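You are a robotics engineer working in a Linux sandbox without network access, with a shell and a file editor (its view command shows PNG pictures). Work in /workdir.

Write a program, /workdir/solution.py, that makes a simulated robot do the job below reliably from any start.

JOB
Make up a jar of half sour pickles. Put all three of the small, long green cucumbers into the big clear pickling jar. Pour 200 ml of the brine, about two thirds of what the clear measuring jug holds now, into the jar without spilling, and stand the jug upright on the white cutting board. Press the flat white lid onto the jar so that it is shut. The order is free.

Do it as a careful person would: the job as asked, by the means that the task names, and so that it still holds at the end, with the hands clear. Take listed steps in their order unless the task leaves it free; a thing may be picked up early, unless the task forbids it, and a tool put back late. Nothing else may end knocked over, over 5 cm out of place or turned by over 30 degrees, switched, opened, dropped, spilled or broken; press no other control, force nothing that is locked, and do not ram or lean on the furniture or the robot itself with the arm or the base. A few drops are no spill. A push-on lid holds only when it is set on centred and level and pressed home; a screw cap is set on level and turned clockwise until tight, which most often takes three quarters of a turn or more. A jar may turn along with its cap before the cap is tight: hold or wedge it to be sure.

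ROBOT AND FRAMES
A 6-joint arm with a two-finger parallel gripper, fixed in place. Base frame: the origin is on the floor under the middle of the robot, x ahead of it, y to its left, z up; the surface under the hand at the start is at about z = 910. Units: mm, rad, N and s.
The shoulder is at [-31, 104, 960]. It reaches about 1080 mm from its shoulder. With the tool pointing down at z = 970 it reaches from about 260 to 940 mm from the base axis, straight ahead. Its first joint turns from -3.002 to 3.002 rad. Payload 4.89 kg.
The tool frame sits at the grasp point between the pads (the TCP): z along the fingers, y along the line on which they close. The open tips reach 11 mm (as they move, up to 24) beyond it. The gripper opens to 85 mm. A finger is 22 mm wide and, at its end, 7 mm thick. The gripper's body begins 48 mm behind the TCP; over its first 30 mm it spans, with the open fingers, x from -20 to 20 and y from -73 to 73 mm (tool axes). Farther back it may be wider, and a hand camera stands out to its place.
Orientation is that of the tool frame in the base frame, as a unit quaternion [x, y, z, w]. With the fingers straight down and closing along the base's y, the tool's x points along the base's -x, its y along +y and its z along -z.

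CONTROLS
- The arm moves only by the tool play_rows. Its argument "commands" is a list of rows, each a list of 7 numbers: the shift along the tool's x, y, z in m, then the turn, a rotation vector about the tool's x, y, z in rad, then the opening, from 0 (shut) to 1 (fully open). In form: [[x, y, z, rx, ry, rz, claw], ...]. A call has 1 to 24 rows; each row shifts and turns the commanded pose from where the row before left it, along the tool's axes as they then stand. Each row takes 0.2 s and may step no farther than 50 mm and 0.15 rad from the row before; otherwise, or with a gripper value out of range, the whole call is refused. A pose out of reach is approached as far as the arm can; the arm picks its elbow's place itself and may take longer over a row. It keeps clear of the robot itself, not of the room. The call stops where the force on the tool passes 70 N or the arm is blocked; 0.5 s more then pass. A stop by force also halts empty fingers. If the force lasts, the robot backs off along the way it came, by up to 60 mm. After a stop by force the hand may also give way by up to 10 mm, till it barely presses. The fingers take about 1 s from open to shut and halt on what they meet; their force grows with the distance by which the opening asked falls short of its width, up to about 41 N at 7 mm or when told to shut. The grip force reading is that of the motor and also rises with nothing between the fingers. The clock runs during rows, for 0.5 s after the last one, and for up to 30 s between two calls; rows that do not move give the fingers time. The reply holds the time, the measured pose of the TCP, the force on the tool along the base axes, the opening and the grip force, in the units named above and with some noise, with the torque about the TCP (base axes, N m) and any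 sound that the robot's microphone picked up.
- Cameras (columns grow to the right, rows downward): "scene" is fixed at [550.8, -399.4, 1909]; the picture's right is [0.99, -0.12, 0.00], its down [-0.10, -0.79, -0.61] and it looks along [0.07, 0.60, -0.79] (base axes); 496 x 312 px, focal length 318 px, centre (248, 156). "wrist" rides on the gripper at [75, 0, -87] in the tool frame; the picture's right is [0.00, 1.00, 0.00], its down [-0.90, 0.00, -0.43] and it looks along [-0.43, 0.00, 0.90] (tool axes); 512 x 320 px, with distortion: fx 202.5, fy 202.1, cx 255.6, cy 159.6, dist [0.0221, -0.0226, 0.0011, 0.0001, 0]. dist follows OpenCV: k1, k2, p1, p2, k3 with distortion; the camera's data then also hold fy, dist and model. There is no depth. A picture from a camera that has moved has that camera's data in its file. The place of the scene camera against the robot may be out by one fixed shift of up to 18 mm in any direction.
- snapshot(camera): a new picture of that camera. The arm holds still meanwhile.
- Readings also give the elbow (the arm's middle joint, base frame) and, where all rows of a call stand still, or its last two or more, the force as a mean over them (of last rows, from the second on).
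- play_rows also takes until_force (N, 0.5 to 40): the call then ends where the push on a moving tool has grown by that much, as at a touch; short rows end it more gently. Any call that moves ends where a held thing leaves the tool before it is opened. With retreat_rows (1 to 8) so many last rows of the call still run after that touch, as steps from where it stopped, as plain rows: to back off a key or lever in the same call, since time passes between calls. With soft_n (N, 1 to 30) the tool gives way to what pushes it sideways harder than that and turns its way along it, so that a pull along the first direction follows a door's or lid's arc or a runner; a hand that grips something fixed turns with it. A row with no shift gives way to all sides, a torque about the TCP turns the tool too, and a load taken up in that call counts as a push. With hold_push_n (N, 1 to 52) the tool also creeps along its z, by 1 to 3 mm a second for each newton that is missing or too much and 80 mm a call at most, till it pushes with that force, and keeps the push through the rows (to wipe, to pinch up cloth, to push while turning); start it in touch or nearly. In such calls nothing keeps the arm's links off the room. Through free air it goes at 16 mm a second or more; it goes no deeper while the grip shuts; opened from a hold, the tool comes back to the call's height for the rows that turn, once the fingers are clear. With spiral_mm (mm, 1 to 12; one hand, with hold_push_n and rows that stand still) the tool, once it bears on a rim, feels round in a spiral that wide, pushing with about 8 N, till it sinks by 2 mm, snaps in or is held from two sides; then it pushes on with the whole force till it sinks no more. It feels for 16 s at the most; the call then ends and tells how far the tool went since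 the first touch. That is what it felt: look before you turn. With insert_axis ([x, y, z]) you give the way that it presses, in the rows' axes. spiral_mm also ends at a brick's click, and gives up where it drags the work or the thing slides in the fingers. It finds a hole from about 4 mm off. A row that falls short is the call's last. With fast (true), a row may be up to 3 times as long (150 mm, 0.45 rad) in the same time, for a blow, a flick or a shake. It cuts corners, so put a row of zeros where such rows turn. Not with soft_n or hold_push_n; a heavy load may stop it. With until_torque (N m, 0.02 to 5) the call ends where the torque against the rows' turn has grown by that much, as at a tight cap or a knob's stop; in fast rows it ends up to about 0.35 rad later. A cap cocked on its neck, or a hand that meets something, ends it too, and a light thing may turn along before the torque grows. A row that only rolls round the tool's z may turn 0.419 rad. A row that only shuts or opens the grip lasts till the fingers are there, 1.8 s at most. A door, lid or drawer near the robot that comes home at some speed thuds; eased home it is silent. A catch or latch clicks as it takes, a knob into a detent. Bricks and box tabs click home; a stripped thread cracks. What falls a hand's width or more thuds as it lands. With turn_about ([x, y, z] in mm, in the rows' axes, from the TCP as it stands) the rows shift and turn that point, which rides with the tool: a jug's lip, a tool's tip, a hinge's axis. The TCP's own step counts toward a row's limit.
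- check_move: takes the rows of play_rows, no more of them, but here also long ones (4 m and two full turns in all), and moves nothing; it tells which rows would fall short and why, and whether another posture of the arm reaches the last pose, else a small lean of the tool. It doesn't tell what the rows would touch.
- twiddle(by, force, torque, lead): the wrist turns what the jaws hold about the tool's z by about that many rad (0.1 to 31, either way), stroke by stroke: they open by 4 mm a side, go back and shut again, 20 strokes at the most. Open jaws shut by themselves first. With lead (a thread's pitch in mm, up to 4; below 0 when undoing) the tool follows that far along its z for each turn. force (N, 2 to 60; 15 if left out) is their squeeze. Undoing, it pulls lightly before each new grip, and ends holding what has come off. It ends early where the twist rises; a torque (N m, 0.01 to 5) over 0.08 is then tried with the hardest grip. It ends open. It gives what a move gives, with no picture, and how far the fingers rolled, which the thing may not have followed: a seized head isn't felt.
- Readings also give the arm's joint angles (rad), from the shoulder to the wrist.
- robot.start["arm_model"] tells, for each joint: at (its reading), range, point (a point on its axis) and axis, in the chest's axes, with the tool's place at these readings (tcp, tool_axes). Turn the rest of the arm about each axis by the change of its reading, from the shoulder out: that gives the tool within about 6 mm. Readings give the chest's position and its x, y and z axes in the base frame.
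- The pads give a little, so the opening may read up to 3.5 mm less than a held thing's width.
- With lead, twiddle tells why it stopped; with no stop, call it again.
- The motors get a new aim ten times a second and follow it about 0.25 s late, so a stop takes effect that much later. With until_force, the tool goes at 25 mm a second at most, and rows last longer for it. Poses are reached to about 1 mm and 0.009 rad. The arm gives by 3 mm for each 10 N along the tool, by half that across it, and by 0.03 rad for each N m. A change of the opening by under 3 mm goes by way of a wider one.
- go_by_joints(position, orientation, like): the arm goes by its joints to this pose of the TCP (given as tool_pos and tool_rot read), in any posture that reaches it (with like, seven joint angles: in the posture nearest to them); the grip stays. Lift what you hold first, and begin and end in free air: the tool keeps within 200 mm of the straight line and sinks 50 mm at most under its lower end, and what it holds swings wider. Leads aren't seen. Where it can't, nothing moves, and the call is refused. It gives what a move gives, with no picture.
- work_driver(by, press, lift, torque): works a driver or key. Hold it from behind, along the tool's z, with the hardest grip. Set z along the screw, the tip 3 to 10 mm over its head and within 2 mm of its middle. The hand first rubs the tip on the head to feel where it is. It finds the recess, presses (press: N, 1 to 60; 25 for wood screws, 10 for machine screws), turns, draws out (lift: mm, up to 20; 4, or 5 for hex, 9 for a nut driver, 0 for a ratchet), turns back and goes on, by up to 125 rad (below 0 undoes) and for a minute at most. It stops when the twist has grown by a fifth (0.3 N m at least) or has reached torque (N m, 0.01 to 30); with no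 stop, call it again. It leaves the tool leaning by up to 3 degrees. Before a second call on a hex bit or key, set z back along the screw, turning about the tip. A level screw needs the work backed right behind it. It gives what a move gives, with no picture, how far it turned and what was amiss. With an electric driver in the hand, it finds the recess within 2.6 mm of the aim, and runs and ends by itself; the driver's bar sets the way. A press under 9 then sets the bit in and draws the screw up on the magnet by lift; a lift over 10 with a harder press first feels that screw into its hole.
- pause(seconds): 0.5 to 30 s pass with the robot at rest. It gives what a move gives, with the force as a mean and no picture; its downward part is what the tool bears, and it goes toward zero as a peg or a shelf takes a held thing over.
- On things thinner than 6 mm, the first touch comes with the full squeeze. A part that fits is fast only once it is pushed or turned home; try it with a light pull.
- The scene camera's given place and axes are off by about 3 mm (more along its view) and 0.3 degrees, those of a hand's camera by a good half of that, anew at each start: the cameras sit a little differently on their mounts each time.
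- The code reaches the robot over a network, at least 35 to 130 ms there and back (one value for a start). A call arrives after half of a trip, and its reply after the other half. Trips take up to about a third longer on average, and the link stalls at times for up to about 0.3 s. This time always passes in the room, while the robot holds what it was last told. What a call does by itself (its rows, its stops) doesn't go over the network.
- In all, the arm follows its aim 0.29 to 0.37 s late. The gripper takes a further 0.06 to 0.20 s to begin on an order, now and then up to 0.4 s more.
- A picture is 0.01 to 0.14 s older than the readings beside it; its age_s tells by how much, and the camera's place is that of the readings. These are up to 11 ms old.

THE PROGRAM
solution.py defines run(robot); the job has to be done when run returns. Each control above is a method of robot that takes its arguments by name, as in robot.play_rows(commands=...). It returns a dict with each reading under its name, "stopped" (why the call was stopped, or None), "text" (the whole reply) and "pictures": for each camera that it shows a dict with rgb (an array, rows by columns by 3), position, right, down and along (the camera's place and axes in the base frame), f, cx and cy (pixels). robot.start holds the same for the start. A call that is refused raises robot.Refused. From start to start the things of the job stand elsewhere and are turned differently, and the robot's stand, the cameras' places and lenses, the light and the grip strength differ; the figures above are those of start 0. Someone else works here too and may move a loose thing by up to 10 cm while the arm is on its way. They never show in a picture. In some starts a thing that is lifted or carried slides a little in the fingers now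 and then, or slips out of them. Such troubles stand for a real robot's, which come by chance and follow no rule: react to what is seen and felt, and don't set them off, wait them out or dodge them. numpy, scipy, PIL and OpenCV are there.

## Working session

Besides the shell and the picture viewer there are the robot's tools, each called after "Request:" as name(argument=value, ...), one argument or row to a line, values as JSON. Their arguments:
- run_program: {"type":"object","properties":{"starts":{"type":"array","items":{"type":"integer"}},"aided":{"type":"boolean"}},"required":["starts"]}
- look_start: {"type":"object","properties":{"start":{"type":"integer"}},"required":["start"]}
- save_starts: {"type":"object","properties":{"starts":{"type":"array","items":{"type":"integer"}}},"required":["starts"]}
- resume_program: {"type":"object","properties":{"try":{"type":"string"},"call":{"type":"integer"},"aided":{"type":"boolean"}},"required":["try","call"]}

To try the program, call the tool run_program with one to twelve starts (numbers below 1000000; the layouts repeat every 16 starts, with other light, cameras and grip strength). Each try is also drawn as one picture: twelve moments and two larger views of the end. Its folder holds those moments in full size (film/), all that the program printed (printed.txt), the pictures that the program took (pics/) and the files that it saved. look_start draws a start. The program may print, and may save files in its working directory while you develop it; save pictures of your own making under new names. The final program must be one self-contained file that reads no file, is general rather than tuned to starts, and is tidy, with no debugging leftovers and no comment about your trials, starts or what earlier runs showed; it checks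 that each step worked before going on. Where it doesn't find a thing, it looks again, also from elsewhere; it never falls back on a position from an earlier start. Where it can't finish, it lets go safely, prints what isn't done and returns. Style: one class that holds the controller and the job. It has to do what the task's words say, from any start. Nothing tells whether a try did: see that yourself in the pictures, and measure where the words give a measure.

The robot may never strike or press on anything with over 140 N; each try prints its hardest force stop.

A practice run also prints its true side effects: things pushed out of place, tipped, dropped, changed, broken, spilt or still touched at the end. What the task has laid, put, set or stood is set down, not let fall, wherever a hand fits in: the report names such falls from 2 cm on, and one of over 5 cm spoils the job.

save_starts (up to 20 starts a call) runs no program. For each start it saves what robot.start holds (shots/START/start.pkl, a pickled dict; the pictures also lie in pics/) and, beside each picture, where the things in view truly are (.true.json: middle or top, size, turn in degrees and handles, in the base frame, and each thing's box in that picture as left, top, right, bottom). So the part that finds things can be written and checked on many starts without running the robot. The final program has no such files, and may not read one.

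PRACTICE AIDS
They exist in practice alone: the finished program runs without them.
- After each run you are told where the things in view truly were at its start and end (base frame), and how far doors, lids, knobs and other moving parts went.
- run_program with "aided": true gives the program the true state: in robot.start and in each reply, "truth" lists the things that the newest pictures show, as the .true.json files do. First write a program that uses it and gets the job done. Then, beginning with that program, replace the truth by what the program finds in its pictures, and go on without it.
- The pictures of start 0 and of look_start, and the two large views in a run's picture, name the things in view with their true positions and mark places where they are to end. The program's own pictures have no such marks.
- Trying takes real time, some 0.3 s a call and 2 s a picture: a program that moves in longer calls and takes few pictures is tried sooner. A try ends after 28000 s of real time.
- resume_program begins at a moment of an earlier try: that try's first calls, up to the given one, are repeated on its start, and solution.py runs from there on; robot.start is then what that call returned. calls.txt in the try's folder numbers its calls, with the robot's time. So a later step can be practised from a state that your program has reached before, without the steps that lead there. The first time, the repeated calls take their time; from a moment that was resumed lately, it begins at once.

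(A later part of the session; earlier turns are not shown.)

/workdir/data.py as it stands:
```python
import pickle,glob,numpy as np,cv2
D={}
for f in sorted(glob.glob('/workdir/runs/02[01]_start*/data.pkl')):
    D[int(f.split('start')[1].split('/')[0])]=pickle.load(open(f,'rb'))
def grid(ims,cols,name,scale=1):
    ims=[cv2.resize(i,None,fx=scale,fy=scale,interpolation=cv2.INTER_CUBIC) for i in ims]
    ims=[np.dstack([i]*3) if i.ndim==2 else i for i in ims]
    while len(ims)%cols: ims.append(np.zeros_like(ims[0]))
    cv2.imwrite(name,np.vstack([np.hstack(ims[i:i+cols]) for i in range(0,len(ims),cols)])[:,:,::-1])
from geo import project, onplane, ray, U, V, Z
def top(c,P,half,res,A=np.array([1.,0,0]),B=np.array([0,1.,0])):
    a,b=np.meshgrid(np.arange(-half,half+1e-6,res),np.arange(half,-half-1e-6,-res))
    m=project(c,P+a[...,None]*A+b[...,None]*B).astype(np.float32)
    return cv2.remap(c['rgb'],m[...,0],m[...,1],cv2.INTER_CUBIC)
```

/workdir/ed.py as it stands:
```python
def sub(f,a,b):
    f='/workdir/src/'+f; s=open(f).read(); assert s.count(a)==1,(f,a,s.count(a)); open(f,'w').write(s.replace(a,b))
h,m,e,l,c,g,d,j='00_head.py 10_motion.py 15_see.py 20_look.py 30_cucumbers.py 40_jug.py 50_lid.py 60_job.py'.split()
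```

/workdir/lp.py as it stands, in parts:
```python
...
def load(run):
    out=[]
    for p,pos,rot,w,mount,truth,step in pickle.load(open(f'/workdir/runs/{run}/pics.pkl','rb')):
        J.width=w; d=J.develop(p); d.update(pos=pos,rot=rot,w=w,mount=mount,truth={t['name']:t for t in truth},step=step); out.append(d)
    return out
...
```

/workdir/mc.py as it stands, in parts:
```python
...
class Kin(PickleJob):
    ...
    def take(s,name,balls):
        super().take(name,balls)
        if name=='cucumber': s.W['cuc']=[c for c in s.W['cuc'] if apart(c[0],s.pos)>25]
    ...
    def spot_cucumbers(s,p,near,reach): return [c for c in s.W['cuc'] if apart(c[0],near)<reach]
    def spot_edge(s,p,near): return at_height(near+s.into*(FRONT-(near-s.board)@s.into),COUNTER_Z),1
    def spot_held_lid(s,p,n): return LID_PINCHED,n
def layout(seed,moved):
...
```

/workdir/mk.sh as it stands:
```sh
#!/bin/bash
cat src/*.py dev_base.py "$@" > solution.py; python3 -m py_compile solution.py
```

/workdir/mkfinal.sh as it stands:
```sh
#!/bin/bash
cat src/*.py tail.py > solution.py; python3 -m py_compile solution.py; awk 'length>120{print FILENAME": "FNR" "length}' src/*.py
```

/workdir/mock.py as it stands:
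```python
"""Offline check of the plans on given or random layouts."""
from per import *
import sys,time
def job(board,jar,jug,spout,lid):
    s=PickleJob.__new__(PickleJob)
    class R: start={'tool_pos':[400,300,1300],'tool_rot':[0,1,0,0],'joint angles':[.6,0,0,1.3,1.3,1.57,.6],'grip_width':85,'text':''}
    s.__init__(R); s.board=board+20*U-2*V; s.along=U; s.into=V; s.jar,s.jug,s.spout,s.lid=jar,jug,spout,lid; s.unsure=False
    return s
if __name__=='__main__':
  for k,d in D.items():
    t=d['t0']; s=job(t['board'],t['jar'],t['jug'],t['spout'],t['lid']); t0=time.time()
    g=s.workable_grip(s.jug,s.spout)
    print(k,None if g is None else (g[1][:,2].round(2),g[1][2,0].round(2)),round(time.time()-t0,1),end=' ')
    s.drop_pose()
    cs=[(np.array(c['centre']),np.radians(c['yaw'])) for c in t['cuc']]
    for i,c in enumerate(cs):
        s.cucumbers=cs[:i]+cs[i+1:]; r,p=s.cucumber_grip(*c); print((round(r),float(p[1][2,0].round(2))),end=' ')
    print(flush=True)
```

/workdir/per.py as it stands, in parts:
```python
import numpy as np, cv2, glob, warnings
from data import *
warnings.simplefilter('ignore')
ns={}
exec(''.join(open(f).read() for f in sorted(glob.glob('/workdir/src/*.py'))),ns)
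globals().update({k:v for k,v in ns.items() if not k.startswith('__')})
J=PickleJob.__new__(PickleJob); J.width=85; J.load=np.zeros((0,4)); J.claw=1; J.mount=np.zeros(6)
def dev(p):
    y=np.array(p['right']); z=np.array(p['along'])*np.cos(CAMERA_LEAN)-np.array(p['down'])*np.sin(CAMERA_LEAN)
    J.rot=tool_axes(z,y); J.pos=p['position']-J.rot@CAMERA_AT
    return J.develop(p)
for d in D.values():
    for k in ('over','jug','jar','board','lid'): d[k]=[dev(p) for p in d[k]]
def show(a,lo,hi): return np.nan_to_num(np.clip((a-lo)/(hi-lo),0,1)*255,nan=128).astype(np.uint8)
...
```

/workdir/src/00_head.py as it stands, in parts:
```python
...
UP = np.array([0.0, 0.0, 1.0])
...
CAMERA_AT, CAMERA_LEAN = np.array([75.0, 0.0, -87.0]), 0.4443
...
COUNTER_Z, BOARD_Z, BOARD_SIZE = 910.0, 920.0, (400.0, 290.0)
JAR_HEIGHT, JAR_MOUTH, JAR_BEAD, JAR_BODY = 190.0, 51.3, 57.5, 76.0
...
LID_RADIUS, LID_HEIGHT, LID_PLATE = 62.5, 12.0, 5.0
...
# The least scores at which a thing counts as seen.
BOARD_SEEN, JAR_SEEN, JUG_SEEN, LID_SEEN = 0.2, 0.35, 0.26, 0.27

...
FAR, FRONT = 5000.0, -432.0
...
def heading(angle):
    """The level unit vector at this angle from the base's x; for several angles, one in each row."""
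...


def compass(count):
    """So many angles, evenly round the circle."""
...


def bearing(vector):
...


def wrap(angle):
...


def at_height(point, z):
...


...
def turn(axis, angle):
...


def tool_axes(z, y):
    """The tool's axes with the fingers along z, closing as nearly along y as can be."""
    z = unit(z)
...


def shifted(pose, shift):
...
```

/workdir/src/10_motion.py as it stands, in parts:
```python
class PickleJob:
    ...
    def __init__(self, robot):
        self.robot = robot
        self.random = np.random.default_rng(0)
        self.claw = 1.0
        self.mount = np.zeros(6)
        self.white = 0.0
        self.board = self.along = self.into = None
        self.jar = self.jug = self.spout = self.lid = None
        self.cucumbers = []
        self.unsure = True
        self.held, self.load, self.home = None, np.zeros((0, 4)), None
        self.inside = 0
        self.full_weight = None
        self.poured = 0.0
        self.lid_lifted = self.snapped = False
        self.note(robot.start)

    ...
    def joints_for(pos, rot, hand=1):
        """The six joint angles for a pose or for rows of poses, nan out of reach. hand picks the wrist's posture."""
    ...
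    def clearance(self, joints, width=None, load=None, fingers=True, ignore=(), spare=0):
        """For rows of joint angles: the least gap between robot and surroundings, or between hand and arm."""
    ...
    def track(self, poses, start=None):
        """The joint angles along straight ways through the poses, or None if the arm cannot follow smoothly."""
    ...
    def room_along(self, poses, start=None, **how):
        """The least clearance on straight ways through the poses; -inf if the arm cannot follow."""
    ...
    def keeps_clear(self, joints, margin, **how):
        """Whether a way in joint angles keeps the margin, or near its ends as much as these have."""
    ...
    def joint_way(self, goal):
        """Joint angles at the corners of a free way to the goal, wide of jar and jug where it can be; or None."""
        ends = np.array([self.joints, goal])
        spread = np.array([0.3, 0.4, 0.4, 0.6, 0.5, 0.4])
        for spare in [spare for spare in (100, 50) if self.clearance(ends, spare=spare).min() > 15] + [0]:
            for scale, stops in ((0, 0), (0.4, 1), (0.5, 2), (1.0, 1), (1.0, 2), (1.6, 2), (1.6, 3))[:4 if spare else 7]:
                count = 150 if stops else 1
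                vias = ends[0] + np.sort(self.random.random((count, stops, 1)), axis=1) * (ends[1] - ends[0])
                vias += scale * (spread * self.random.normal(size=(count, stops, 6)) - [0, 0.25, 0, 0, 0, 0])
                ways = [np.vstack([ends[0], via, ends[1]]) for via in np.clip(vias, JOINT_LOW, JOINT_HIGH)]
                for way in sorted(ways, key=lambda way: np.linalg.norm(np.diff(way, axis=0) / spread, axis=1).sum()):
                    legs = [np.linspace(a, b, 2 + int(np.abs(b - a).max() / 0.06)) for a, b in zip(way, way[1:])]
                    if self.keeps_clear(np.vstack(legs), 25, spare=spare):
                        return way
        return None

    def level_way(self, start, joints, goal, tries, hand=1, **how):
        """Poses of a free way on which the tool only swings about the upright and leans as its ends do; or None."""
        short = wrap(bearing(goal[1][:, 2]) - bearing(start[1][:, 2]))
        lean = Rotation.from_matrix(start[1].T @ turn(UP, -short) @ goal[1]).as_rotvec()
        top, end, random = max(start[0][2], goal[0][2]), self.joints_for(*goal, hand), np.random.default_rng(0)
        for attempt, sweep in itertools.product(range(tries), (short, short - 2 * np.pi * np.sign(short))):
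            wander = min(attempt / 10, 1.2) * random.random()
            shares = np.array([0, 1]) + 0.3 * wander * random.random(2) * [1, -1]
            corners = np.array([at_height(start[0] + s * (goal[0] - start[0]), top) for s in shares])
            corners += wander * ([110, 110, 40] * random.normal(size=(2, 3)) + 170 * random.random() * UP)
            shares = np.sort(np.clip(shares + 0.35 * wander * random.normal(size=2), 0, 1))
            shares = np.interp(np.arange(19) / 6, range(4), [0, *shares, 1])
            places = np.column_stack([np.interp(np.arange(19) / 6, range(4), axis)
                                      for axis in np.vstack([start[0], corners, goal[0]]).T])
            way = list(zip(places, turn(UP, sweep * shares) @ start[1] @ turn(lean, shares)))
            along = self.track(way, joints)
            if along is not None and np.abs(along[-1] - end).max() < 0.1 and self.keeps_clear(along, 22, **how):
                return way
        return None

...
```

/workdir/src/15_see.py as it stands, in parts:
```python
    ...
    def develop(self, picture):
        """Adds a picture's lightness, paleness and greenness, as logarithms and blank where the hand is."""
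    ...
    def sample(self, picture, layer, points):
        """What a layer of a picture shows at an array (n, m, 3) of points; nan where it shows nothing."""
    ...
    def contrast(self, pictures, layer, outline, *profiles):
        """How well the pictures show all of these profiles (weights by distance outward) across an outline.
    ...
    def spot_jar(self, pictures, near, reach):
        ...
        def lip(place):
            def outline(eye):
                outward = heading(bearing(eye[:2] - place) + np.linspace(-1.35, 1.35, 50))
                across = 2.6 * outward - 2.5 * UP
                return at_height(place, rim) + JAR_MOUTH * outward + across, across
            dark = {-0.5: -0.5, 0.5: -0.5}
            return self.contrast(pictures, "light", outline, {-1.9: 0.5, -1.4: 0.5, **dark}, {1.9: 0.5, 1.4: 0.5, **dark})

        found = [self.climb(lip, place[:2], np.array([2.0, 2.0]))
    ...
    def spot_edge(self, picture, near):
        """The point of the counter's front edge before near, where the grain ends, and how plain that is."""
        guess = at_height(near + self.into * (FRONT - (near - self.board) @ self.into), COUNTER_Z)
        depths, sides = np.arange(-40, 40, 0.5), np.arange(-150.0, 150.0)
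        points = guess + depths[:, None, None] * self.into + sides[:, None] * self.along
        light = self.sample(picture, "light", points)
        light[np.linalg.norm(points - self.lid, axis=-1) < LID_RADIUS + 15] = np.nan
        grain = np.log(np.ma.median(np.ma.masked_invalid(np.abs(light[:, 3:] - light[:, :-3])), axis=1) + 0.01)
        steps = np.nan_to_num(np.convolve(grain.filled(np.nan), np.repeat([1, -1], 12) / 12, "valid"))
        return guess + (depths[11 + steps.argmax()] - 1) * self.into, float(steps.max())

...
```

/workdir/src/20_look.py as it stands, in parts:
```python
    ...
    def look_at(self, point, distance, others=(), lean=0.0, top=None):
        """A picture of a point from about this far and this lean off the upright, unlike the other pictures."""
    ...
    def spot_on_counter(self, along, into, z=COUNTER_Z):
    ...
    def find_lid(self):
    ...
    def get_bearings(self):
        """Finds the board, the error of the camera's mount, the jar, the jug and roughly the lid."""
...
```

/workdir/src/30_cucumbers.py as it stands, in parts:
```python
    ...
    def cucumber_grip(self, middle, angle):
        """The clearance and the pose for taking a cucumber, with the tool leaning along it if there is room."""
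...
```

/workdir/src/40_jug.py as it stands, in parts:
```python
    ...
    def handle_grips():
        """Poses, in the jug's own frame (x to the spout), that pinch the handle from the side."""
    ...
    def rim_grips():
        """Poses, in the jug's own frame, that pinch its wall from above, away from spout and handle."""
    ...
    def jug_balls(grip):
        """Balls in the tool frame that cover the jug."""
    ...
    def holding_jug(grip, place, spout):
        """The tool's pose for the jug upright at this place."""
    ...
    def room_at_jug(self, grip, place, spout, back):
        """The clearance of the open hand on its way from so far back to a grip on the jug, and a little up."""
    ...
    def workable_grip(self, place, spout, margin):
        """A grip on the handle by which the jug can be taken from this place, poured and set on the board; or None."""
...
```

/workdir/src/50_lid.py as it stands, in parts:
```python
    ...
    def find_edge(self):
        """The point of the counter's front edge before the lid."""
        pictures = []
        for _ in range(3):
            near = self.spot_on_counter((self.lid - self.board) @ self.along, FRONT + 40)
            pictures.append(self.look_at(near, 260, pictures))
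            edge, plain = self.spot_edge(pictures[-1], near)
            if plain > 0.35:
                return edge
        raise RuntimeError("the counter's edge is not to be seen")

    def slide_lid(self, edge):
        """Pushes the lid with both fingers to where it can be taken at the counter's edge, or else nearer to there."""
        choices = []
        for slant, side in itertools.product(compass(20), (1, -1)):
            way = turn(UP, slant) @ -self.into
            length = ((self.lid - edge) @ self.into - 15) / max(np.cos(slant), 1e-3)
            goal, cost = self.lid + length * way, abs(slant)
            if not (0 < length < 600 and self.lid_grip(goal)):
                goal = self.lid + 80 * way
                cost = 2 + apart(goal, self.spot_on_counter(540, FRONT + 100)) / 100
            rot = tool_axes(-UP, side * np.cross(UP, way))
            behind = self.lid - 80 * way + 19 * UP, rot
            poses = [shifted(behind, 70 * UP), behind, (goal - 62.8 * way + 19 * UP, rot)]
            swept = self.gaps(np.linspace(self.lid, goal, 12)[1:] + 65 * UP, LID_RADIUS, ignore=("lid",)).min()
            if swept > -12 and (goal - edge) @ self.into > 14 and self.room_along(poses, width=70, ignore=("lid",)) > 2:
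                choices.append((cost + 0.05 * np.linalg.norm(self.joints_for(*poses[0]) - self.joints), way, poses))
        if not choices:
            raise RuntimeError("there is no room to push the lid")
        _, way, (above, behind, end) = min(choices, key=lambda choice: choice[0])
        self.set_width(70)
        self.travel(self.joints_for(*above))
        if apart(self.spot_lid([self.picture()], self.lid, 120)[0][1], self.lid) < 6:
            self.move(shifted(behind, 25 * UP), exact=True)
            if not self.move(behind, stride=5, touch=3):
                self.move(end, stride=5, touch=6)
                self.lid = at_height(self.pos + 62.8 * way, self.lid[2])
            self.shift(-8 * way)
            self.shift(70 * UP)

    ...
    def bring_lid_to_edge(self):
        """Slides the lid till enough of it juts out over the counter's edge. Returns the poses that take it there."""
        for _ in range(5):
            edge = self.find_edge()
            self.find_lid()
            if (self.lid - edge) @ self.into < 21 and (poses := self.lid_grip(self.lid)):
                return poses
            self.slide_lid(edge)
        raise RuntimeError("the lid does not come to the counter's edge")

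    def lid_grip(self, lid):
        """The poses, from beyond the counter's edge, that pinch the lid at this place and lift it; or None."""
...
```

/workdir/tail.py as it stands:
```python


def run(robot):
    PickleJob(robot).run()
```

View /workdir/v/s.png

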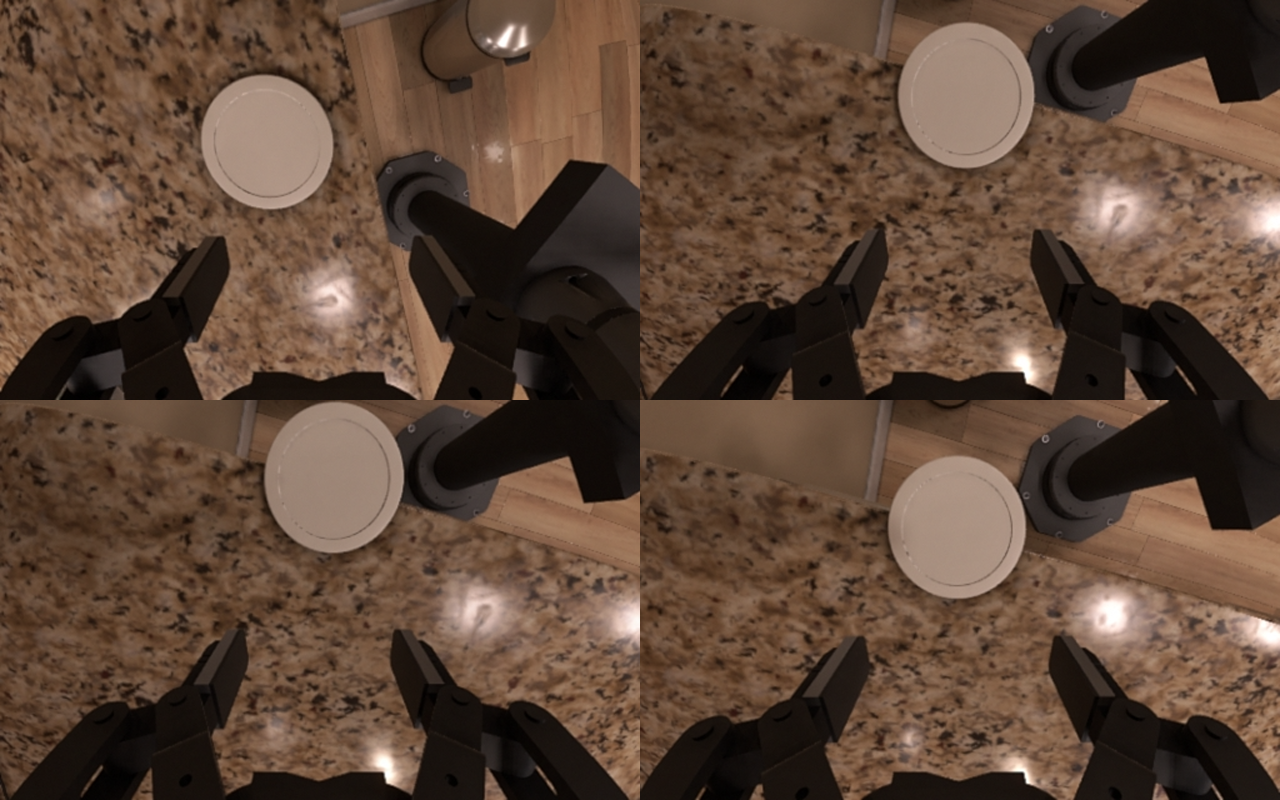

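```bash
cd /workdir && export OMP_NUM_THREADS=1 OPENBLAS_NUM_THREADS=1; cat > t15.py <<'E'
from per import *
P=pickle.load(open('runs/032_start17/pics.pkl','rb'))
J.board=np.array([444.2,615.5,920]); J.into=heading(2.37-np.pi/2); J.along=np.cross(J.into,UP)
ims=[]
for k,lid in ((28,(587,-7)),(31,(532,-63)),(34,(522,-73))):
    p,pos,rot,w,mount,truth,step=P[k]; J.pos,J.rot,J.width,J.mount=pos,rot,w,mount; J.lid=np.array([*lid,910.])
    pic=J.develop(p); near=J.spot_on_counter((J.lid-J.board)@J.along,FRONT+40)
    guess = at_height(near + J.into * (FRONT - (near - J.board) @ J.into), COUNTER_Z)
    depths, sides = np.arange(-40, 40, 0.5), np.arange(-150.0, 150.0)
    points = guess + depths[:, None, None] * J.into + sides[:, None] * J.along
    light = J.sample(pic, "light", points)
    light[np.linalg.norm(points - J.lid, axis=-1) < LID_RADIUS + 15] = np.nan
    grain = np.log(np.ma.median(np.ma.masked_invalid(np.abs(light[:, 3:] - light[:, :-3])), axis=1) + 0.01)
    print(np.round(grain[::4].filled(np.nan),1))
    ims.append(cv2.resize(show(light,-1,.7),None,fx=3,fy=1.5))
cv2.imwrite('v/s.png',np.vstack(ims))
E
python3 t15.py
```

```text
[-3.6 -3.4 -3.2 -3.3 -3.  -3.3 -3.6 -3.5 -3.3 -3.3 -2.8 -3.2 -3.4 -3.4
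 -3.4 -3.4 -2.8 -2.6 -2.5 -2.5 -2.4 -2.4 -2.5 -2.6 -2.6 -2.7 -2.6 -2.7
 -2.7 -2.7 -2.4 -2.4 -2.3 -2.8 -2.8 -2.8 -2.8 -2.6 -2.6 -2.7]
[-3.2 -3.3 -3.4 -3.3 -3.3 -3.2 -3.5 -3.6 -3.6 -3.5 -3.2 -3.3 -2.9 -3.1
 -3.2 -3.  -3.  -2.7 -2.7 -2.7 -2.5 -2.4 -2.4 -2.5 -2.3 -2.5 -2.6 -2.7
 -2.6 -2.6 -2.8 -2.8 -2.6 -2.7 -2.9 -2.7 -2.6 -2.6 -2.7 -2.7]
[-3.2 -3.2 -3.3 -3.3 -3.3 -3.3 -3.3 -3.7 -3.6 -3.6 -3.4 -3.2 -3.4 -3.2
 -3.3 -3.  -2.9 -2.8 -2.7 -2.7 -2.5 -2.4 -2.4 -2.5 -2.2 -2.5 -2.6 -2.7
 -2.6 -2.6 -2.7 -2.7 -2.6 -2.7 -2.9 -2.7 -2.8 -2.7 -2.5 -2.6]
```

View /workdir/v/s.png

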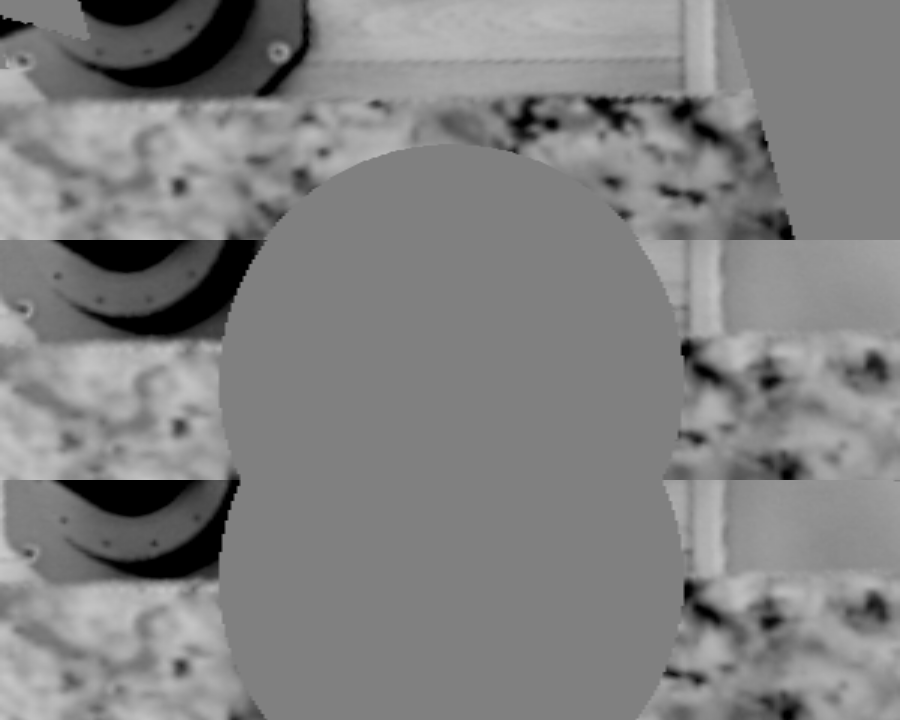

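```bash
cd /workdir && export OMP_NUM_THREADS=1 OPENBLAS_NUM_THREADS=1; cat > e1.py <<'E'
from ed import *
sub(d,'''        """The point of the counter's front edge before the lid."""
        pictures = []
        for _ in range(3):
            near = self.spot_on_counter((self.lid - self.board) @ self.along, FRONT + 40)
            pictures.append(self.look_at(near, 260, pictures))
            edge, plain = self.spot_edge(pictures[-1], near)
            if plain > 0.35:
                return edge
        raise RuntimeError("the counter's edge is not to be seen")
''','''        """Finds a point of the counter's front edge near the lid, by the plainest of a few looks."""
        pictures, best = [], EDGE_SEEN
        for aside in (0, -130, 130):
            near = self.spot_on_counter((self.lid - self.board) @ self.along + aside, FRONT + 40)
            pictures.append(self.look_at(near, 260, pictures))
            score, edge = self.spot_edge(pictures[-1], near)
            if score > best:
                best, self.edge = score, edge
            if best > 2 * EDGE_SEEN:
                break
        if self.edge is None:
            raise RuntimeError("the counter's edge is not to be seen")
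''')
sub(d,'def slide_lid(self, edge):','def slide_lid(self):')
sub(d,'((self.lid - edge) @ self.into - 15)','((self.lid - self.edge) @ self.into - 15)')
sub(d,'''            if swept > -12 and (goal - edge) @ self.into > 14 and self.room_along(poses, width=70, ignore=("lid",)) > 2:
''','''            borne = (goal - self.edge) @ self.into > 14
            if swept > -12 and borne and self.room_along(poses, width=70, ignore=("lid",)) > 2:
''')
sub(d,'''        for _ in range(5):
            edge = self.find_edge()
            self.find_lid()
            if (self.lid - edge) @ self.into < 21 and (poses := self.lid_grip(self.lid)):
                return poses
            self.slide_lid(edge)
''','''        if self.edge is None:
            self.find_edge()
        for _ in range(5):
            self.find_lid()
            if (self.lid - self.edge) @ self.into < 21 and (poses := self.lid_grip(self.lid)):
                return poses
            self.slide_lid()
''')
sub(e,'''        """The point of the counter's front edge before near, where the grain ends, and how plain that is."""''','''        """How plainly the counter's grain ends at its front edge before near, and that point of the edge."""''')
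sub(e,'return guess + (depths[11 + steps.argmax()] - 1) * self.into, float(steps.max())','return float(steps.max()), guess + (depths[11 + steps.argmax()] - 1) * self.into')
sub(h,'BOARD_SEEN, JAR_SEEN, JUG_SEEN, LID_SEEN = 0.2, 0.35, 0.26, 0.27','BOARD_SEEN, EDGE_SEEN, JAR_SEEN, JUG_SEEN, LID_SEEN = 0.2, 0.35, 0.35, 0.26, 0.27')
sub(m,'self.board = self.along = self.into = None','self.board = self.along = self.into = self.edge = None')
sub('mc.py','return at_height(near+s.into*(FRONT-(near-s.board)@s.into),COUNTER_Z),1','return 1,at_height(near+s.into*(FRONT-(near-s.board)@s.into),COUNTER_Z)')
E
python3 e1.py
cat > lw_bench.py <<'E'
from mock import *
import pickle
R=pickle.load(open('lw_calls.pkl','rb'))
cases=[r for r in R if not r[3]]+[r for r in R if r[3]][::6]
s=job(np.array([536.,593,920]),np.array([725.5,186.8,910]),np.array([804.6,320.1,910]),-2.06,np.array([693.,-42,910]))
grip=s.workable_grip(s.jug,s.spout,12)
s.pos,s.rot=s.holding_jug(grip,s.jug+45*UP,s.spout); s.joints=s.joints_for(*s.pose); s.width=10; s.take('jug',s.jug_balls(grip))
rim=s.jar+JAR_HEIGHT*UP
KEYS='board along into jar jug spout lid held load width cucumbers unsure'.split()
for side, aside, nod, lean in itertools.product(compass(18), (-0.4, 0, 0.4), (0, 0.25), (0.75, 0.9)):
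    eye = rim + 300 * (UP * np.cos(lean) - heading(side) * np.sin(lean))
    rot = turn(UP, side + aside - bearing(grip[1][:, 2])) @ grip[1]
    rot = turn(heading(side + aside + np.pi / 2), nod) @ rot
    sight = (rim - eye) @ rot @ turn(np.array([0, 1, 0]), -CAMERA_LEAN)
    pose = eye - rot @ CAMERA_AT, rot
    q = s.joints_for(*pose)
    if -0.05 < sight[0] / sight[2] < 0.5 and np.isfinite(q).all() and s.clearance(q)[0]>25:
        cases.append(({k:getattr(s,k) for k in KEYS},(s.pose,s.joints,pose,1,{}),'t13',False))
def make(rate,low,spreadxy,lift,sh):
    def level_way(self, start, joints, goal, tries, hand=1, **how):
        short = wrap(bearing(goal[1][:, 2]) - bearing(start[1][:, 2]))
        lean = Rotation.from_matrix(start[1].T @ turn(UP, -short) @ goal[1]).as_rotvec()
        top, end, random = max(start[0][2], goal[0][2]), self.joints_for(*goal, hand), np.random.default_rng(0)
        for attempt, sweep in itertools.product(range(tries), (short, short - 2 * np.pi * np.sign(short))):
            wander = min(attempt / rate, 1.2) * random.random()
            shares = np.array([0, 1]) + sh * wander * random.random(2) * [1, -1]
            corners = start[0] + np.outer(shares, goal[0] - start[0])
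            corners[:, 2] += (top - corners[:, 2]) * (1 - low * random.random(2) * (attempt > 0))
            corners += wander * ([spreadxy, spreadxy, 40] * random.normal(size=(2, 3)) + lift * random.random() * UP)
            shares = np.sort(np.clip(shares + 0.35 * wander * random.normal(size=2), 0, 1))
            shares = np.interp(np.arange(19) / 6, range(4), [0, *shares, 1])
            places = np.column_stack([np.interp(np.arange(19) / 6, range(4), axis)
                                      for axis in np.vstack([start[0], corners, goal[0]]).T])
            way = list(zip(places, turn(UP, sweep * shares) @ start[1] @ turn(lean, shares)))
            along = self.track(way, joints)
            if along is not None and np.abs(along[-1] - end).max() < 0.1 and self.keeps_clear(along, 22, **how):
                return attempt
        return 99
    return level_way
def ev(par):
    f=make(*par); out=[]
    for st,(start,joints,goal,hand,how),who,ok in cases:
        for k,v in st.items(): setattr(s,k,v)
        out.append(f(s,start,joints,goal,40,hand,**how))
    out=np.array(out); w=np.array([c[2] for c in cases]); ok=np.array([c[3] for c in cases])
    return par,'easy',(out[ok]<15).sum(),(out[ok]<25).sum(),ok.sum(),'hard',(out[~ok&(w!='t13')]<25).sum(),(out[~ok&(w!='t13')]<40).sum(),'t13',(out[w=='t13']<25).sum(),(out[w=='t13']<40).sum()
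if __name__=='__main__':
    from multiprocessing import Pool
    with Pool(2) as p:
        for r in p.imap(ev,[(10,0,110,170,.3),(10,.6,110,170,.3),(10,1,110,170,.3),(6,.6,80,120,.4),(6,1,80,120,.4),(10,.6,70,150,.5)]): print(r,flush=True)
E
time python3 lw_bench.py
```

```text
((10, 0, 110, 170, 0.3), 'easy', np.int64(57), np.int64(58), np.int64(59), 'hard', np.int64(4), np.int64(4), 't13', np.int64(7), np.int64(7))
((10, 0.6, 110, 170, 0.3), 'easy', np.int64(58), np.int64(58), np.int64(59), 'hard', np.int64(5), np.int64(6), 't13', np.int64(12), np.int64(12))
((10, 1, 110, 170, 0.3), 'easy', np.int64(58), np.int64(59), np.int64(59), 'hard', np.int64(5), np.int64(6), 't13', np.int64(11), np.int64(11))
((6, 0.6, 80, 120, 0.4), 'easy', np.int64(57), np.int64(57), np.int64(59), 'hard', np.int64(6), np.int64(6), 't13', np.int64(14), np.int64(14))
((6, 1, 80, 120, 0.4), 'easy', np.int64(59), np.int64(59), np.int64(59), 'hard', np.int64(8), np.int64(8), 't13', np.int64(13), np.int64(13))
((10, 0.6, 70, 150, 0.5), 'easy', np.int64(58), np.int64(59), np.int64(59), 'hard', np.int64(7), np.int64(7), 't13', np.int64(16), np.int64(16))Traceback (most recent call last):
  File "/workdir/e1.py", line 48, in <module>
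    sub('mc.py','return at_height(near+s.into*(FRONT-(near-s.board)@s.into),COUNTER_Z),1','return 1,at_height(near+s.into*(FRONT-(near-s.board)@s.into),COUNTER_Z)')
    ~~~^^^^^^^^^^^^^^^^^^^^^^^^^^^^^^^^^^^^^^^^^^^^^^^^^^^^^^^^^^^^^^^^^^^^^^^^^^^^^^^^^^^^^^^^^^^^^^^^^^^^^^^^^^^^^^^^^^^^^^^^^^^^^^^^^^^^^^^^^^^^^^^^^^^^^^^^^^^^^
  File "/workdir/ed.py", line 2, in sub
    f='/workdir/src/'+f; s=open(f).read(); assert s.count(a)==1,(f,a,s.count(a)); open(f,'w').write(s.replace(a,b))
                           ~~~~^^^
FileNotFoundError: [Errno 2] No such file or directory: '/workdir/src/mc.py'

real	0m46.727s
user	1m24.317s
sys	0m0.939s
```

```bash
cd /workdir && export OMP_NUM_THREADS=1 OPENBLAS_NUM_THREADS=1; python3 - <<'E'
s=open('mc.py').read()
s=s.replace('return at_height(near+s.into*(FRONT-(near-s.board)@s.into),COUNTER_Z),1','return 1,at_height(near+s.into*(FRONT-(near-s.board)@s.into),COUNTER_Z)')
open('mc.py','w').write(s)
from ed import *
sub(m,'''            wander = min(attempt / 10, 1.2) * random.random()
            shares = np.array([0, 1]) + 0.3 * wander * random.random(2) * [1, -1]
            corners = np.array([at_height(start[0] + s * (goal[0] - start[0]), top) for s in shares])
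            corners += wander * ([110, 110, 40] * random.normal(size=(2, 3)) + 170 * random.random() * UP)
            shares = np.sort(np.clip(shares + 0.35 * wander * random.normal(size=2), 0, 1))
            shares = np.interp(np.arange(19) / 6, range(4), [0, *shares, 1])
            places = np.column_stack([np.interp(np.arange(19) / 6, range(4), axis)
                                      for axis in np.vstack([start[0], corners, goal[0]]).T])
            way = list(zip(places, turn(UP, sweep * shares) @ start[1] @ turn(lean, shares)))
''','''            wander = min(attempt / 6, 1.2) * random.random()
            shares = np.array([0, 1]) + 0.4 * wander * random.random(2) * [1, -1]
            corners = start[0] + np.outer(shares, goal[0] - start[0])
            corners[:, 2] += (top - corners[:, 2]) * (random.random(2) if attempt else 1)
            corners += wander * ([80, 80, 40] * random.normal(size=(2, 3)) + 130 * random.random() * UP)
            shares = np.sort(np.clip(shares + 0.35 * wander * random.normal(size=2), 0, 1))
            knots = np.column_stack([[0, *shares, 1], [start[0], *corners, goal[0]]])
            shares, *places = [np.interp(np.linspace(0, 3, 19), range(4), column) for column in knots.T]
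            way = list(zip(np.transpose(places), turn(UP, sweep * shares) @ start[1] @ turn(lean, shares)))
''')
E
python3 t13.py | awk '{print $NF}' | sort | uniq -c; time python3 mc.py "range(60)"
```

```text
      1 -0.43]]
      1 0.63]
     12 False
     13 True
      2 ]
15 False 1 s {'there is no room to take a cucumber': 8} b[549. 648.] jar[ 307. -153.] jug[512.  84.] sp1.77 lid[ 540. -337.]
10 False 29 s {'restage': 4, 'there is no room to take the jug': 4} b[549. 648.] jar[334. -35.] jug[634.  47.] sp2.72 lid[ 540. -337.]
ok 58 of 60 restaged 33 rim carry heights [45, 45, 45, 45, 45, 45, 45, 45, 45, 45, 45, 45, 45, 45, 45, 45, 45, 45, 45, 45, 45, 45, 45, 45, 45, 45, 45, 45, 57, 84, 87, 87] time [ 5. 29.]
real	2m54.023s
user	5m34.026s
sys	0m1.300s
```

```bash
cd /workdir && export OMP_NUM_THREADS=1 OPENBLAS_NUM_THREADS=1; cat > t16.py <<'E'
from mc import *
W,txt=layout(15,1); s=Kin(W); s.get_bearings(); print(txt)
for c in W['cuc']:
    print(np.round([(c[0]-s.board)@s.along,(c[0]-s.board)@s.into]),c[0].round(),round(c[1],2))
    s.cucumbers=[x for x in W['cuc'] if x is not c]; print('  ',s.cucumber_grip(*c)[0])
    middle,angle=c
    for lean, end in itertools.product((0.6, 0.3, 0.0, -0.3, -0.5), (heading(angle), -heading(angle))):
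        z = end * np.sin(lean) - UP * np.cos(lean)
        grip = middle - 14 * z, tool_axes(z, np.cross(z, end))
        print('     ',lean,np.round(s.room_along([shifted(grip, -80 * z), grip, shifted(grip, 70 * UP)], width=50)),s.joints_for(*grip).round(2))
W,txt=layout(10,0); s=Kin(W); s.get_bearings(); print(txt, s.jug)
print([round(s.room_at_jug(g,s.jug,s.spout,60)) if np.isfinite(s.room_at_jug(g,s.jug,s.spout,60)) else None for g in s.rim_grips()])
print([s.room_at_jug(g,s.jug,s.spout,80) for g in s.handle_grips()])
E
python3 t16.py; python3 - <<'E'
import sys; sys.path.insert(0,'/workdir')
from data import *
for k,d in D.items():
    t=d['t0']; b=t['board']
    print(k,b[:2].round(),[(round((np.array(c['centre'])-b)@U),round((np.array(c['centre'])-b)@V)) for c in t['cuc']],'jug',round((t['jug']-b)@U),round((t['jug']-b)@V),round(t['spout'],2),'jar',round((t['jar']-b)@U),round((t['jar']-b)@V))
E
```

```text
b[549. 648.] jar[ 307. -153.] jug[512.  84.] sp1.77 lid[ 540. -337.]
[-144.   66.] [492. 796. 935.] -0.66
   -inf
      0.6 -inf [nan nan nan nan nan nan]
      0.6 -inf [nan nan nan nan nan nan]
      0.3 -inf [nan nan nan nan nan nan]
      0.3 -inf [nan nan nan nan nan nan]
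      0.0 -inf [nan nan nan nan nan nan]
      0.0 -inf [nan nan nan nan nan nan]
      -0.3 -inf [nan nan nan nan nan nan]
      -0.3 -inf [nan nan nan nan nan nan]
      -0.5 -inf [nan nan nan nan nan nan]
      -0.5 -inf [nan nan nan nan nan nan]
[123. -44.] [607. 531. 935.] 2.45
   20.190017111822385
      0.6 14.0 [0.42 0.79 1.   1.49 1.04 1.03]
      0.6 20.0 [ 0.78  0.72  1.21  2.    2.17 -1.69]
      0.3 21.0 [0.5  0.72 1.07 1.68 1.29 1.17]
      0.3 21.0 [ 0.69  0.69  1.18  1.92  1.87 -1.77]
      0.0 21.0 [0.59 0.69 1.13 1.82 1.57 1.28]
      0.0 21.0 [ 0.59  0.69  1.13  1.82  1.57 -1.86]
      -0.3 21.0 [0.69 0.69 1.18 1.92 1.87 1.37]
      -0.3 21.0 [ 0.5   0.72  1.07  1.68  1.29 -1.97]
      -0.5 21.0 [0.75 0.71 1.2  1.98 2.07 1.43]
      -0.5 21.0 [ 0.44  0.76  1.03  1.56  1.12 -2.06]
[-13.  79.] [594. 714. 935.] 1.59
   21.16502366844179
      0.6 -39.0 [0.64 0.82 1.11 2.32 1.1  2.29]
      0.6 -inf [nan nan nan nan nan nan]
      0.3 21.0 [0.71 0.92 0.81 1.92 1.34 2.29]
      0.3 -inf [nan nan nan nan nan nan]
      0.0 -inf [nan nan nan nan nan nan]
      0.0 -inf [nan nan nan nan nan nan]
      -0.3 -inf [nan nan nan nan nan nan]
      -0.3 21.0 [ 0.71  0.92  0.81  1.92  1.34 -0.85]
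      -0.5 -inf [nan nan nan nan nan nan]
      -0.5 -14.0 [ 0.67  0.84  1.02  2.19  1.18 -0.86]
b[549. 648.] jar[334. -35.] jug[634.  47.] sp2.72 lid[ 540. -337.] [1030.00583291  233.3169713   910.        ]
[None, None, None, None, None, None, None, None, None, None, None, None, None, None, None, None, None, None, None, None, None, None, None, None, None, None, None, None, None, None, None, None, None, None, None, None, None, None, None, None, None, None, None, None, None, None, None, None, None, None, None, None, None, None, None, None, None, None, None, None, None, None, None, None, None, None, None, None, None, None, None, None, None, None, None, None, None, None, None, None]
[-inf, -inf, -inf, -inf, -inf, -inf, -inf, -inf, -inf, -inf, -inf, -inf]
16 [466. 593.] [(0, 13), (-135, 56), (124, -40)] jug 724 -63 5.04 jar 426 33
17 [431. 629.] [(1, 12), (-120, -49), (112, 12)] jug 499 -140 3.74 jar 319 -43
18 [430. 629.] [(1, 12), (83, -87), (-23, 120)] jug 617 74 1.99 jar 404 -121
19 [536. 664.] [(1, 13), (-130, -41), (162, -110)] jug 571 -123 6.02 jar 349 -38
20 [466. 664.] [(1, 12), (30, -126)] jug 364 25 5.74 jar 381 -162
21 [536. 664.] [(1, 13), (81, -117), (95, 44)] jug 474 -148 6.07 jar 326 28
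22 [536. 593.] [(1, 13), (-124, 16), (69, -98)] jug 453 74 3.82 jar 423 -153
23 [430. 629.] [(1, 12), (-84, 40), (40, -93)] jug 735 -63 4.99 jar 421 35
24 [536. 593.] [(1, 13), (-85, -13), (156, 44)] jug 565 -44 1.05 jar 339 58
25 [466. 593.] [(0, 13), (-121, -35), (25, -102)] jug 678 -44 5.32 jar 330 -94
26 [537. 664.] [(1, 12), (81, -83), (121, 63)] jug 454 65 0.02 jar 383 -132
27 [430. 629.] [(1, 12), (-57, -92), (63, -90)] jug 717 -61 4.59 jar 333 46
28 [430. 629.] [(1, 12), (-112, 33)] jug 661 -32 5.2 jar 368 -65
29 [501. 629.] [(1, 12), (-95, 95), (139, -39)] jug 610 -81 6.27 jar 347 -121
30 [536. 593.] [(1, 13), (-110, 47), (-3, -115)] jug 739 -133 2.3 jar 362 54
31 [466. 593.] [(0, 13), (-83, -84), (99, -83)] jug 593 -81 5.25 jar 334 -61
```

```bash
cd /workdir && export OMP_NUM_THREADS=1 OPENBLAS_NUM_THREADS=1; python3 - <<'E'
from ed import *
sub(c,'''        for lean, end in itertools.product((0.6, 0.3, 0.0, -0.3, -0.5), (heading(angle), -heading(angle))):
            z = end * np.sin(lean) - UP * np.cos(lean)
            grip = middle - 14 * z, tool_axes(z, np.cross(z, end))
            room = self.room_along([shifted(grip, -80 * z), grip, shifted(grip, 70 * UP)], width=50)
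            grips.append((min(room, 8) + 4 * lean - 0.1 * np.abs(self.joints_for(*grip) - self.joints).max(), room, grip))
        return max(grips, key=lambda grip: np.nan_to_num(grip[0], nan=-np.inf))[1:]
''','''        ends = heading(angle), -heading(angle)
        for lean, aside, end in itertools.product((0.6, 0.3, 0.0, -0.3, -0.5), (0, 0.25, -0.25), ends):
            z = end * np.sin(lean) - turn(end, aside) @ UP * np.cos(lean)
            grip = middle - 14 * z, tool_axes(z, np.cross(z, end))
            room = self.room_along([shifted(grip, -80 * z), grip, shifted(grip, 70 * UP)], width=50)
            cost = 40 * abs(aside) - 4 * lean + 0.1 * np.abs(self.joints_for(*grip) - self.joints).max()
            grips.append((np.nan_to_num(cost, nan=np.inf) - min(room, 8), room, grip))
        return min(grips, key=lambda grip: grip[0])[1:]
''')
E
python3 mc.py "[15]"; ./mkfinal.sh; for x in $(awk 'length>120{print FILENAME":"FNR}' src/*.py); do sed -n "${x#*:}p" ${x%:*}; done
```

```text
ok 1 of 1 restaged 1 rim carry heights [45] time [5. 5.]
src/10_motion.py: 143 121
src/15_see.py: 164 122
src/15_see.py: 179 122
src/30_cucumbers.py: 59 123
src/40_jug.py: 143 122
            for scale, stops in ((0, 0), (0.4, 1), (0.5, 2), (1.0, 1), (1.0, 2), (1.6, 2), (1.6, 3))[:4 if spare else 7]:
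            return self.contrast(pictures, "light", outline, {-1.9: 0.5, -1.4: 0.5, **dark}, {1.9: 0.5, 1.4: 0.5, **dark})
            return max(self.contrast([picture], "light", lambda eye: (points, normals), {-3.5: 1, 0: -1}, {3.5: 1, 0: -1})
        """The pose in the jar's mouth at which to let a cucumber go, chosen so that the camera sees the jar on the way."""
        """Lifts the jug by its handle, and returns the grip. Where the handle is out of reach, it first moves the jug."""
```

```bash
cd /workdir && export OMP_NUM_THREADS=1 OPENBLAS_NUM_THREADS=1; python3 - <<'E'
from ed import *
sub(m,'''        for spare in [spare for spare in (100, 50) if self.clearance(ends, spare=spare).min() > 15] + [0]:
            for scale, stops in ((0, 0), (0.4, 1), (0.5, 2), (1.0, 1), (1.0, 2), (1.6, 2), (1.6, 3))[:4 if spare else 7]:
''','''        detours = (0, 0), (0.4, 1), (0.5, 2), (1.0, 1), (1.0, 2), (1.6, 2), (1.6, 3)
        for spare in [spare for spare in (100, 50) if self.clearance(ends, spare=spare).min() > 15] + [0]:
            for scale, stops in detours[:4] if spare else detours:
''')
sub(e,'''            dark = {-0.5: -0.5, 0.5: -0.5}
            return self.contrast(pictures, "light", outline, {-1.9: 0.5, -1.4: 0.5, **dark}, {1.9: 0.5, 1.4: 0.5, **dark})
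''','''            sides = [{-0.5: -0.5, 0.5: -0.5, 1.4 * sign: 0.5, 1.9 * sign: 0.5} for sign in (-1, 1)]
            return self.contrast(pictures, "light", outline, *sides)
''')
sub(e,'''            return max(self.contrast([picture], "light", lambda eye: (points, normals), {-3.5: 1, 0: -1}, {3.5: 1, 0: -1})
                       for picture in pictures)
''','''            sides = {-3.5: 1, 0: -1}, {3.5: 1, 0: -1}
            return max(self.contrast([picture], "light", lambda eye: (points, normals), *sides) for picture in pictures)
''')
sub(c,'''"""The pose in the jar's mouth at which to let a cucumber go, chosen so that the camera sees the jar on the way."""''','''"""The pose in the jar's mouth at which to let a cucumber go, such that the camera sees the jar on the way."""''')
sub(g,'''"""Lifts the jug by its handle, and returns the grip. Where the handle is out of reach, it first moves the jug."""''','''"""Lifts the jug by its handle, and returns the grip. If the handle is out of reach, it first moves the jug."""''')
E
./mkfinal.sh; cat full.py dev_base.py; ./mk.sh full.py
```

```text
def run(robot):
    import sys, builtins, time
    s=Dev(robot); f=open('log.txt','w'); real=builtins.print; t0=time.process_time()
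    def pr(*a,**k):
        k.pop('flush',None); real(*a,file=f,**k); f.flush()
        if a and isinstance(a[0],str) and a[0].strip() and not a[0].startswith(('full',)): real(*[str(x)[:150] for x in a])
    globals()['print']=pr
    try: s.run()
    finally:
        pickle.dump(s.pics,open('pics.pkl','wb')); real('cpu',round(time.process_time()-t0))


import functools, pickle
np.set_printoptions(suppress=True, precision=2, linewidth=200)
def brief(v):
    if isinstance(v,(list,tuple)): return [brief(x) for x in v][:3]
    if isinstance(v,np.ndarray): return v.round(2 if np.abs(v).max()<7 else 1).tolist() if v.size<7 else '..'
    if isinstance(v,float): return round(float(v),2)
    if isinstance(v,dict): return 'pic'
    return v
class Dev(PickleJob):
    truth=[]; depth=0; npic=0
    def note(self, reply):
        super().note(reply)
        ex=[l for l in reply['text'].split('\n') if 'heard' in l or (l.startswith('stopped') )]
        if ex: print('   '*self.depth,'*',reply['time'],brief(self.pos),reply['wrist_force'],reply['torque'],self.width,reply['finger_force'],[e[:70] for e in ex])
        return reply
    def tell(self,t):
        super().tell(t)
        if not isinstance(t,RuntimeError):
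            import traceback; print(traceback.format_exc())
    def picture(self):
        self.note(self.robot.pause(seconds=0.6)); d=self.robot.snapshot(camera="wrist"); self.truth=d.get('truth') or []
        self.pics=getattr(self,'pics',[]); self.pics.append((dict(d['pictures']['wrist']),self.pos,self.rot,self.width,self.mount,self.truth,self.stack[-1] if self.stack else ''))
        tr={t['name'].split()[-1]:t for t in self.truth if 'centre' in t}
        print('   '*self.depth,'pic',len(self.pics)-1,' '.join(f"{n}{tr[n]['centre']}y{tr[n]['yaw']}t{tr[n]['tilt']}" for n in ('jar','jug','lid') if n in tr).replace('.0','').replace(' ',''))
        return self.develop(d['pictures']['wrist'])
Dev.stack=[]
def logged(name):
    f=getattr(PickleJob,name)
    @functools.wraps(f)
    def g(self,*a,**k):
        self.stack.append(name); self.depth+=1
        try: r=f(self,*a,**k)
        finally: self.depth-=1; self.stack.pop()
        extra={'calibrate':lambda:brief(self.mount*[1,1,1,1e3,1e3,1e3]),'set_width':lambda:(a,self.width,self.reply['finger_force']),'press_lid':lambda:brief(self.pos),'weigh':lambda:(a,self.reply['torque'],self.width,self.reply['finger_force'],round(self.poured))}.get(name,lambda:'')()
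        print('   '*self.depth,self.reply['time'],name,brief(r) if r is not None else '',extra,flush=True); return r
    setattr(Dev,name,g)
for n in 'calibrate spot_board spot_jar spot_jug spot_lid spot_cucumbers spot_edge spot_held_lid lift_jug set_jug_down better_place get_bearings fetch_cucumber drop_cucumber fetch_jug glance_at_jar pour stand_jug slide_lid hook_lid fetch_lid set_lid_on centre_lid press_lid touch_lid let_go weigh pouring_side standing_place hooking_side carry'.split(): logged(n)
```

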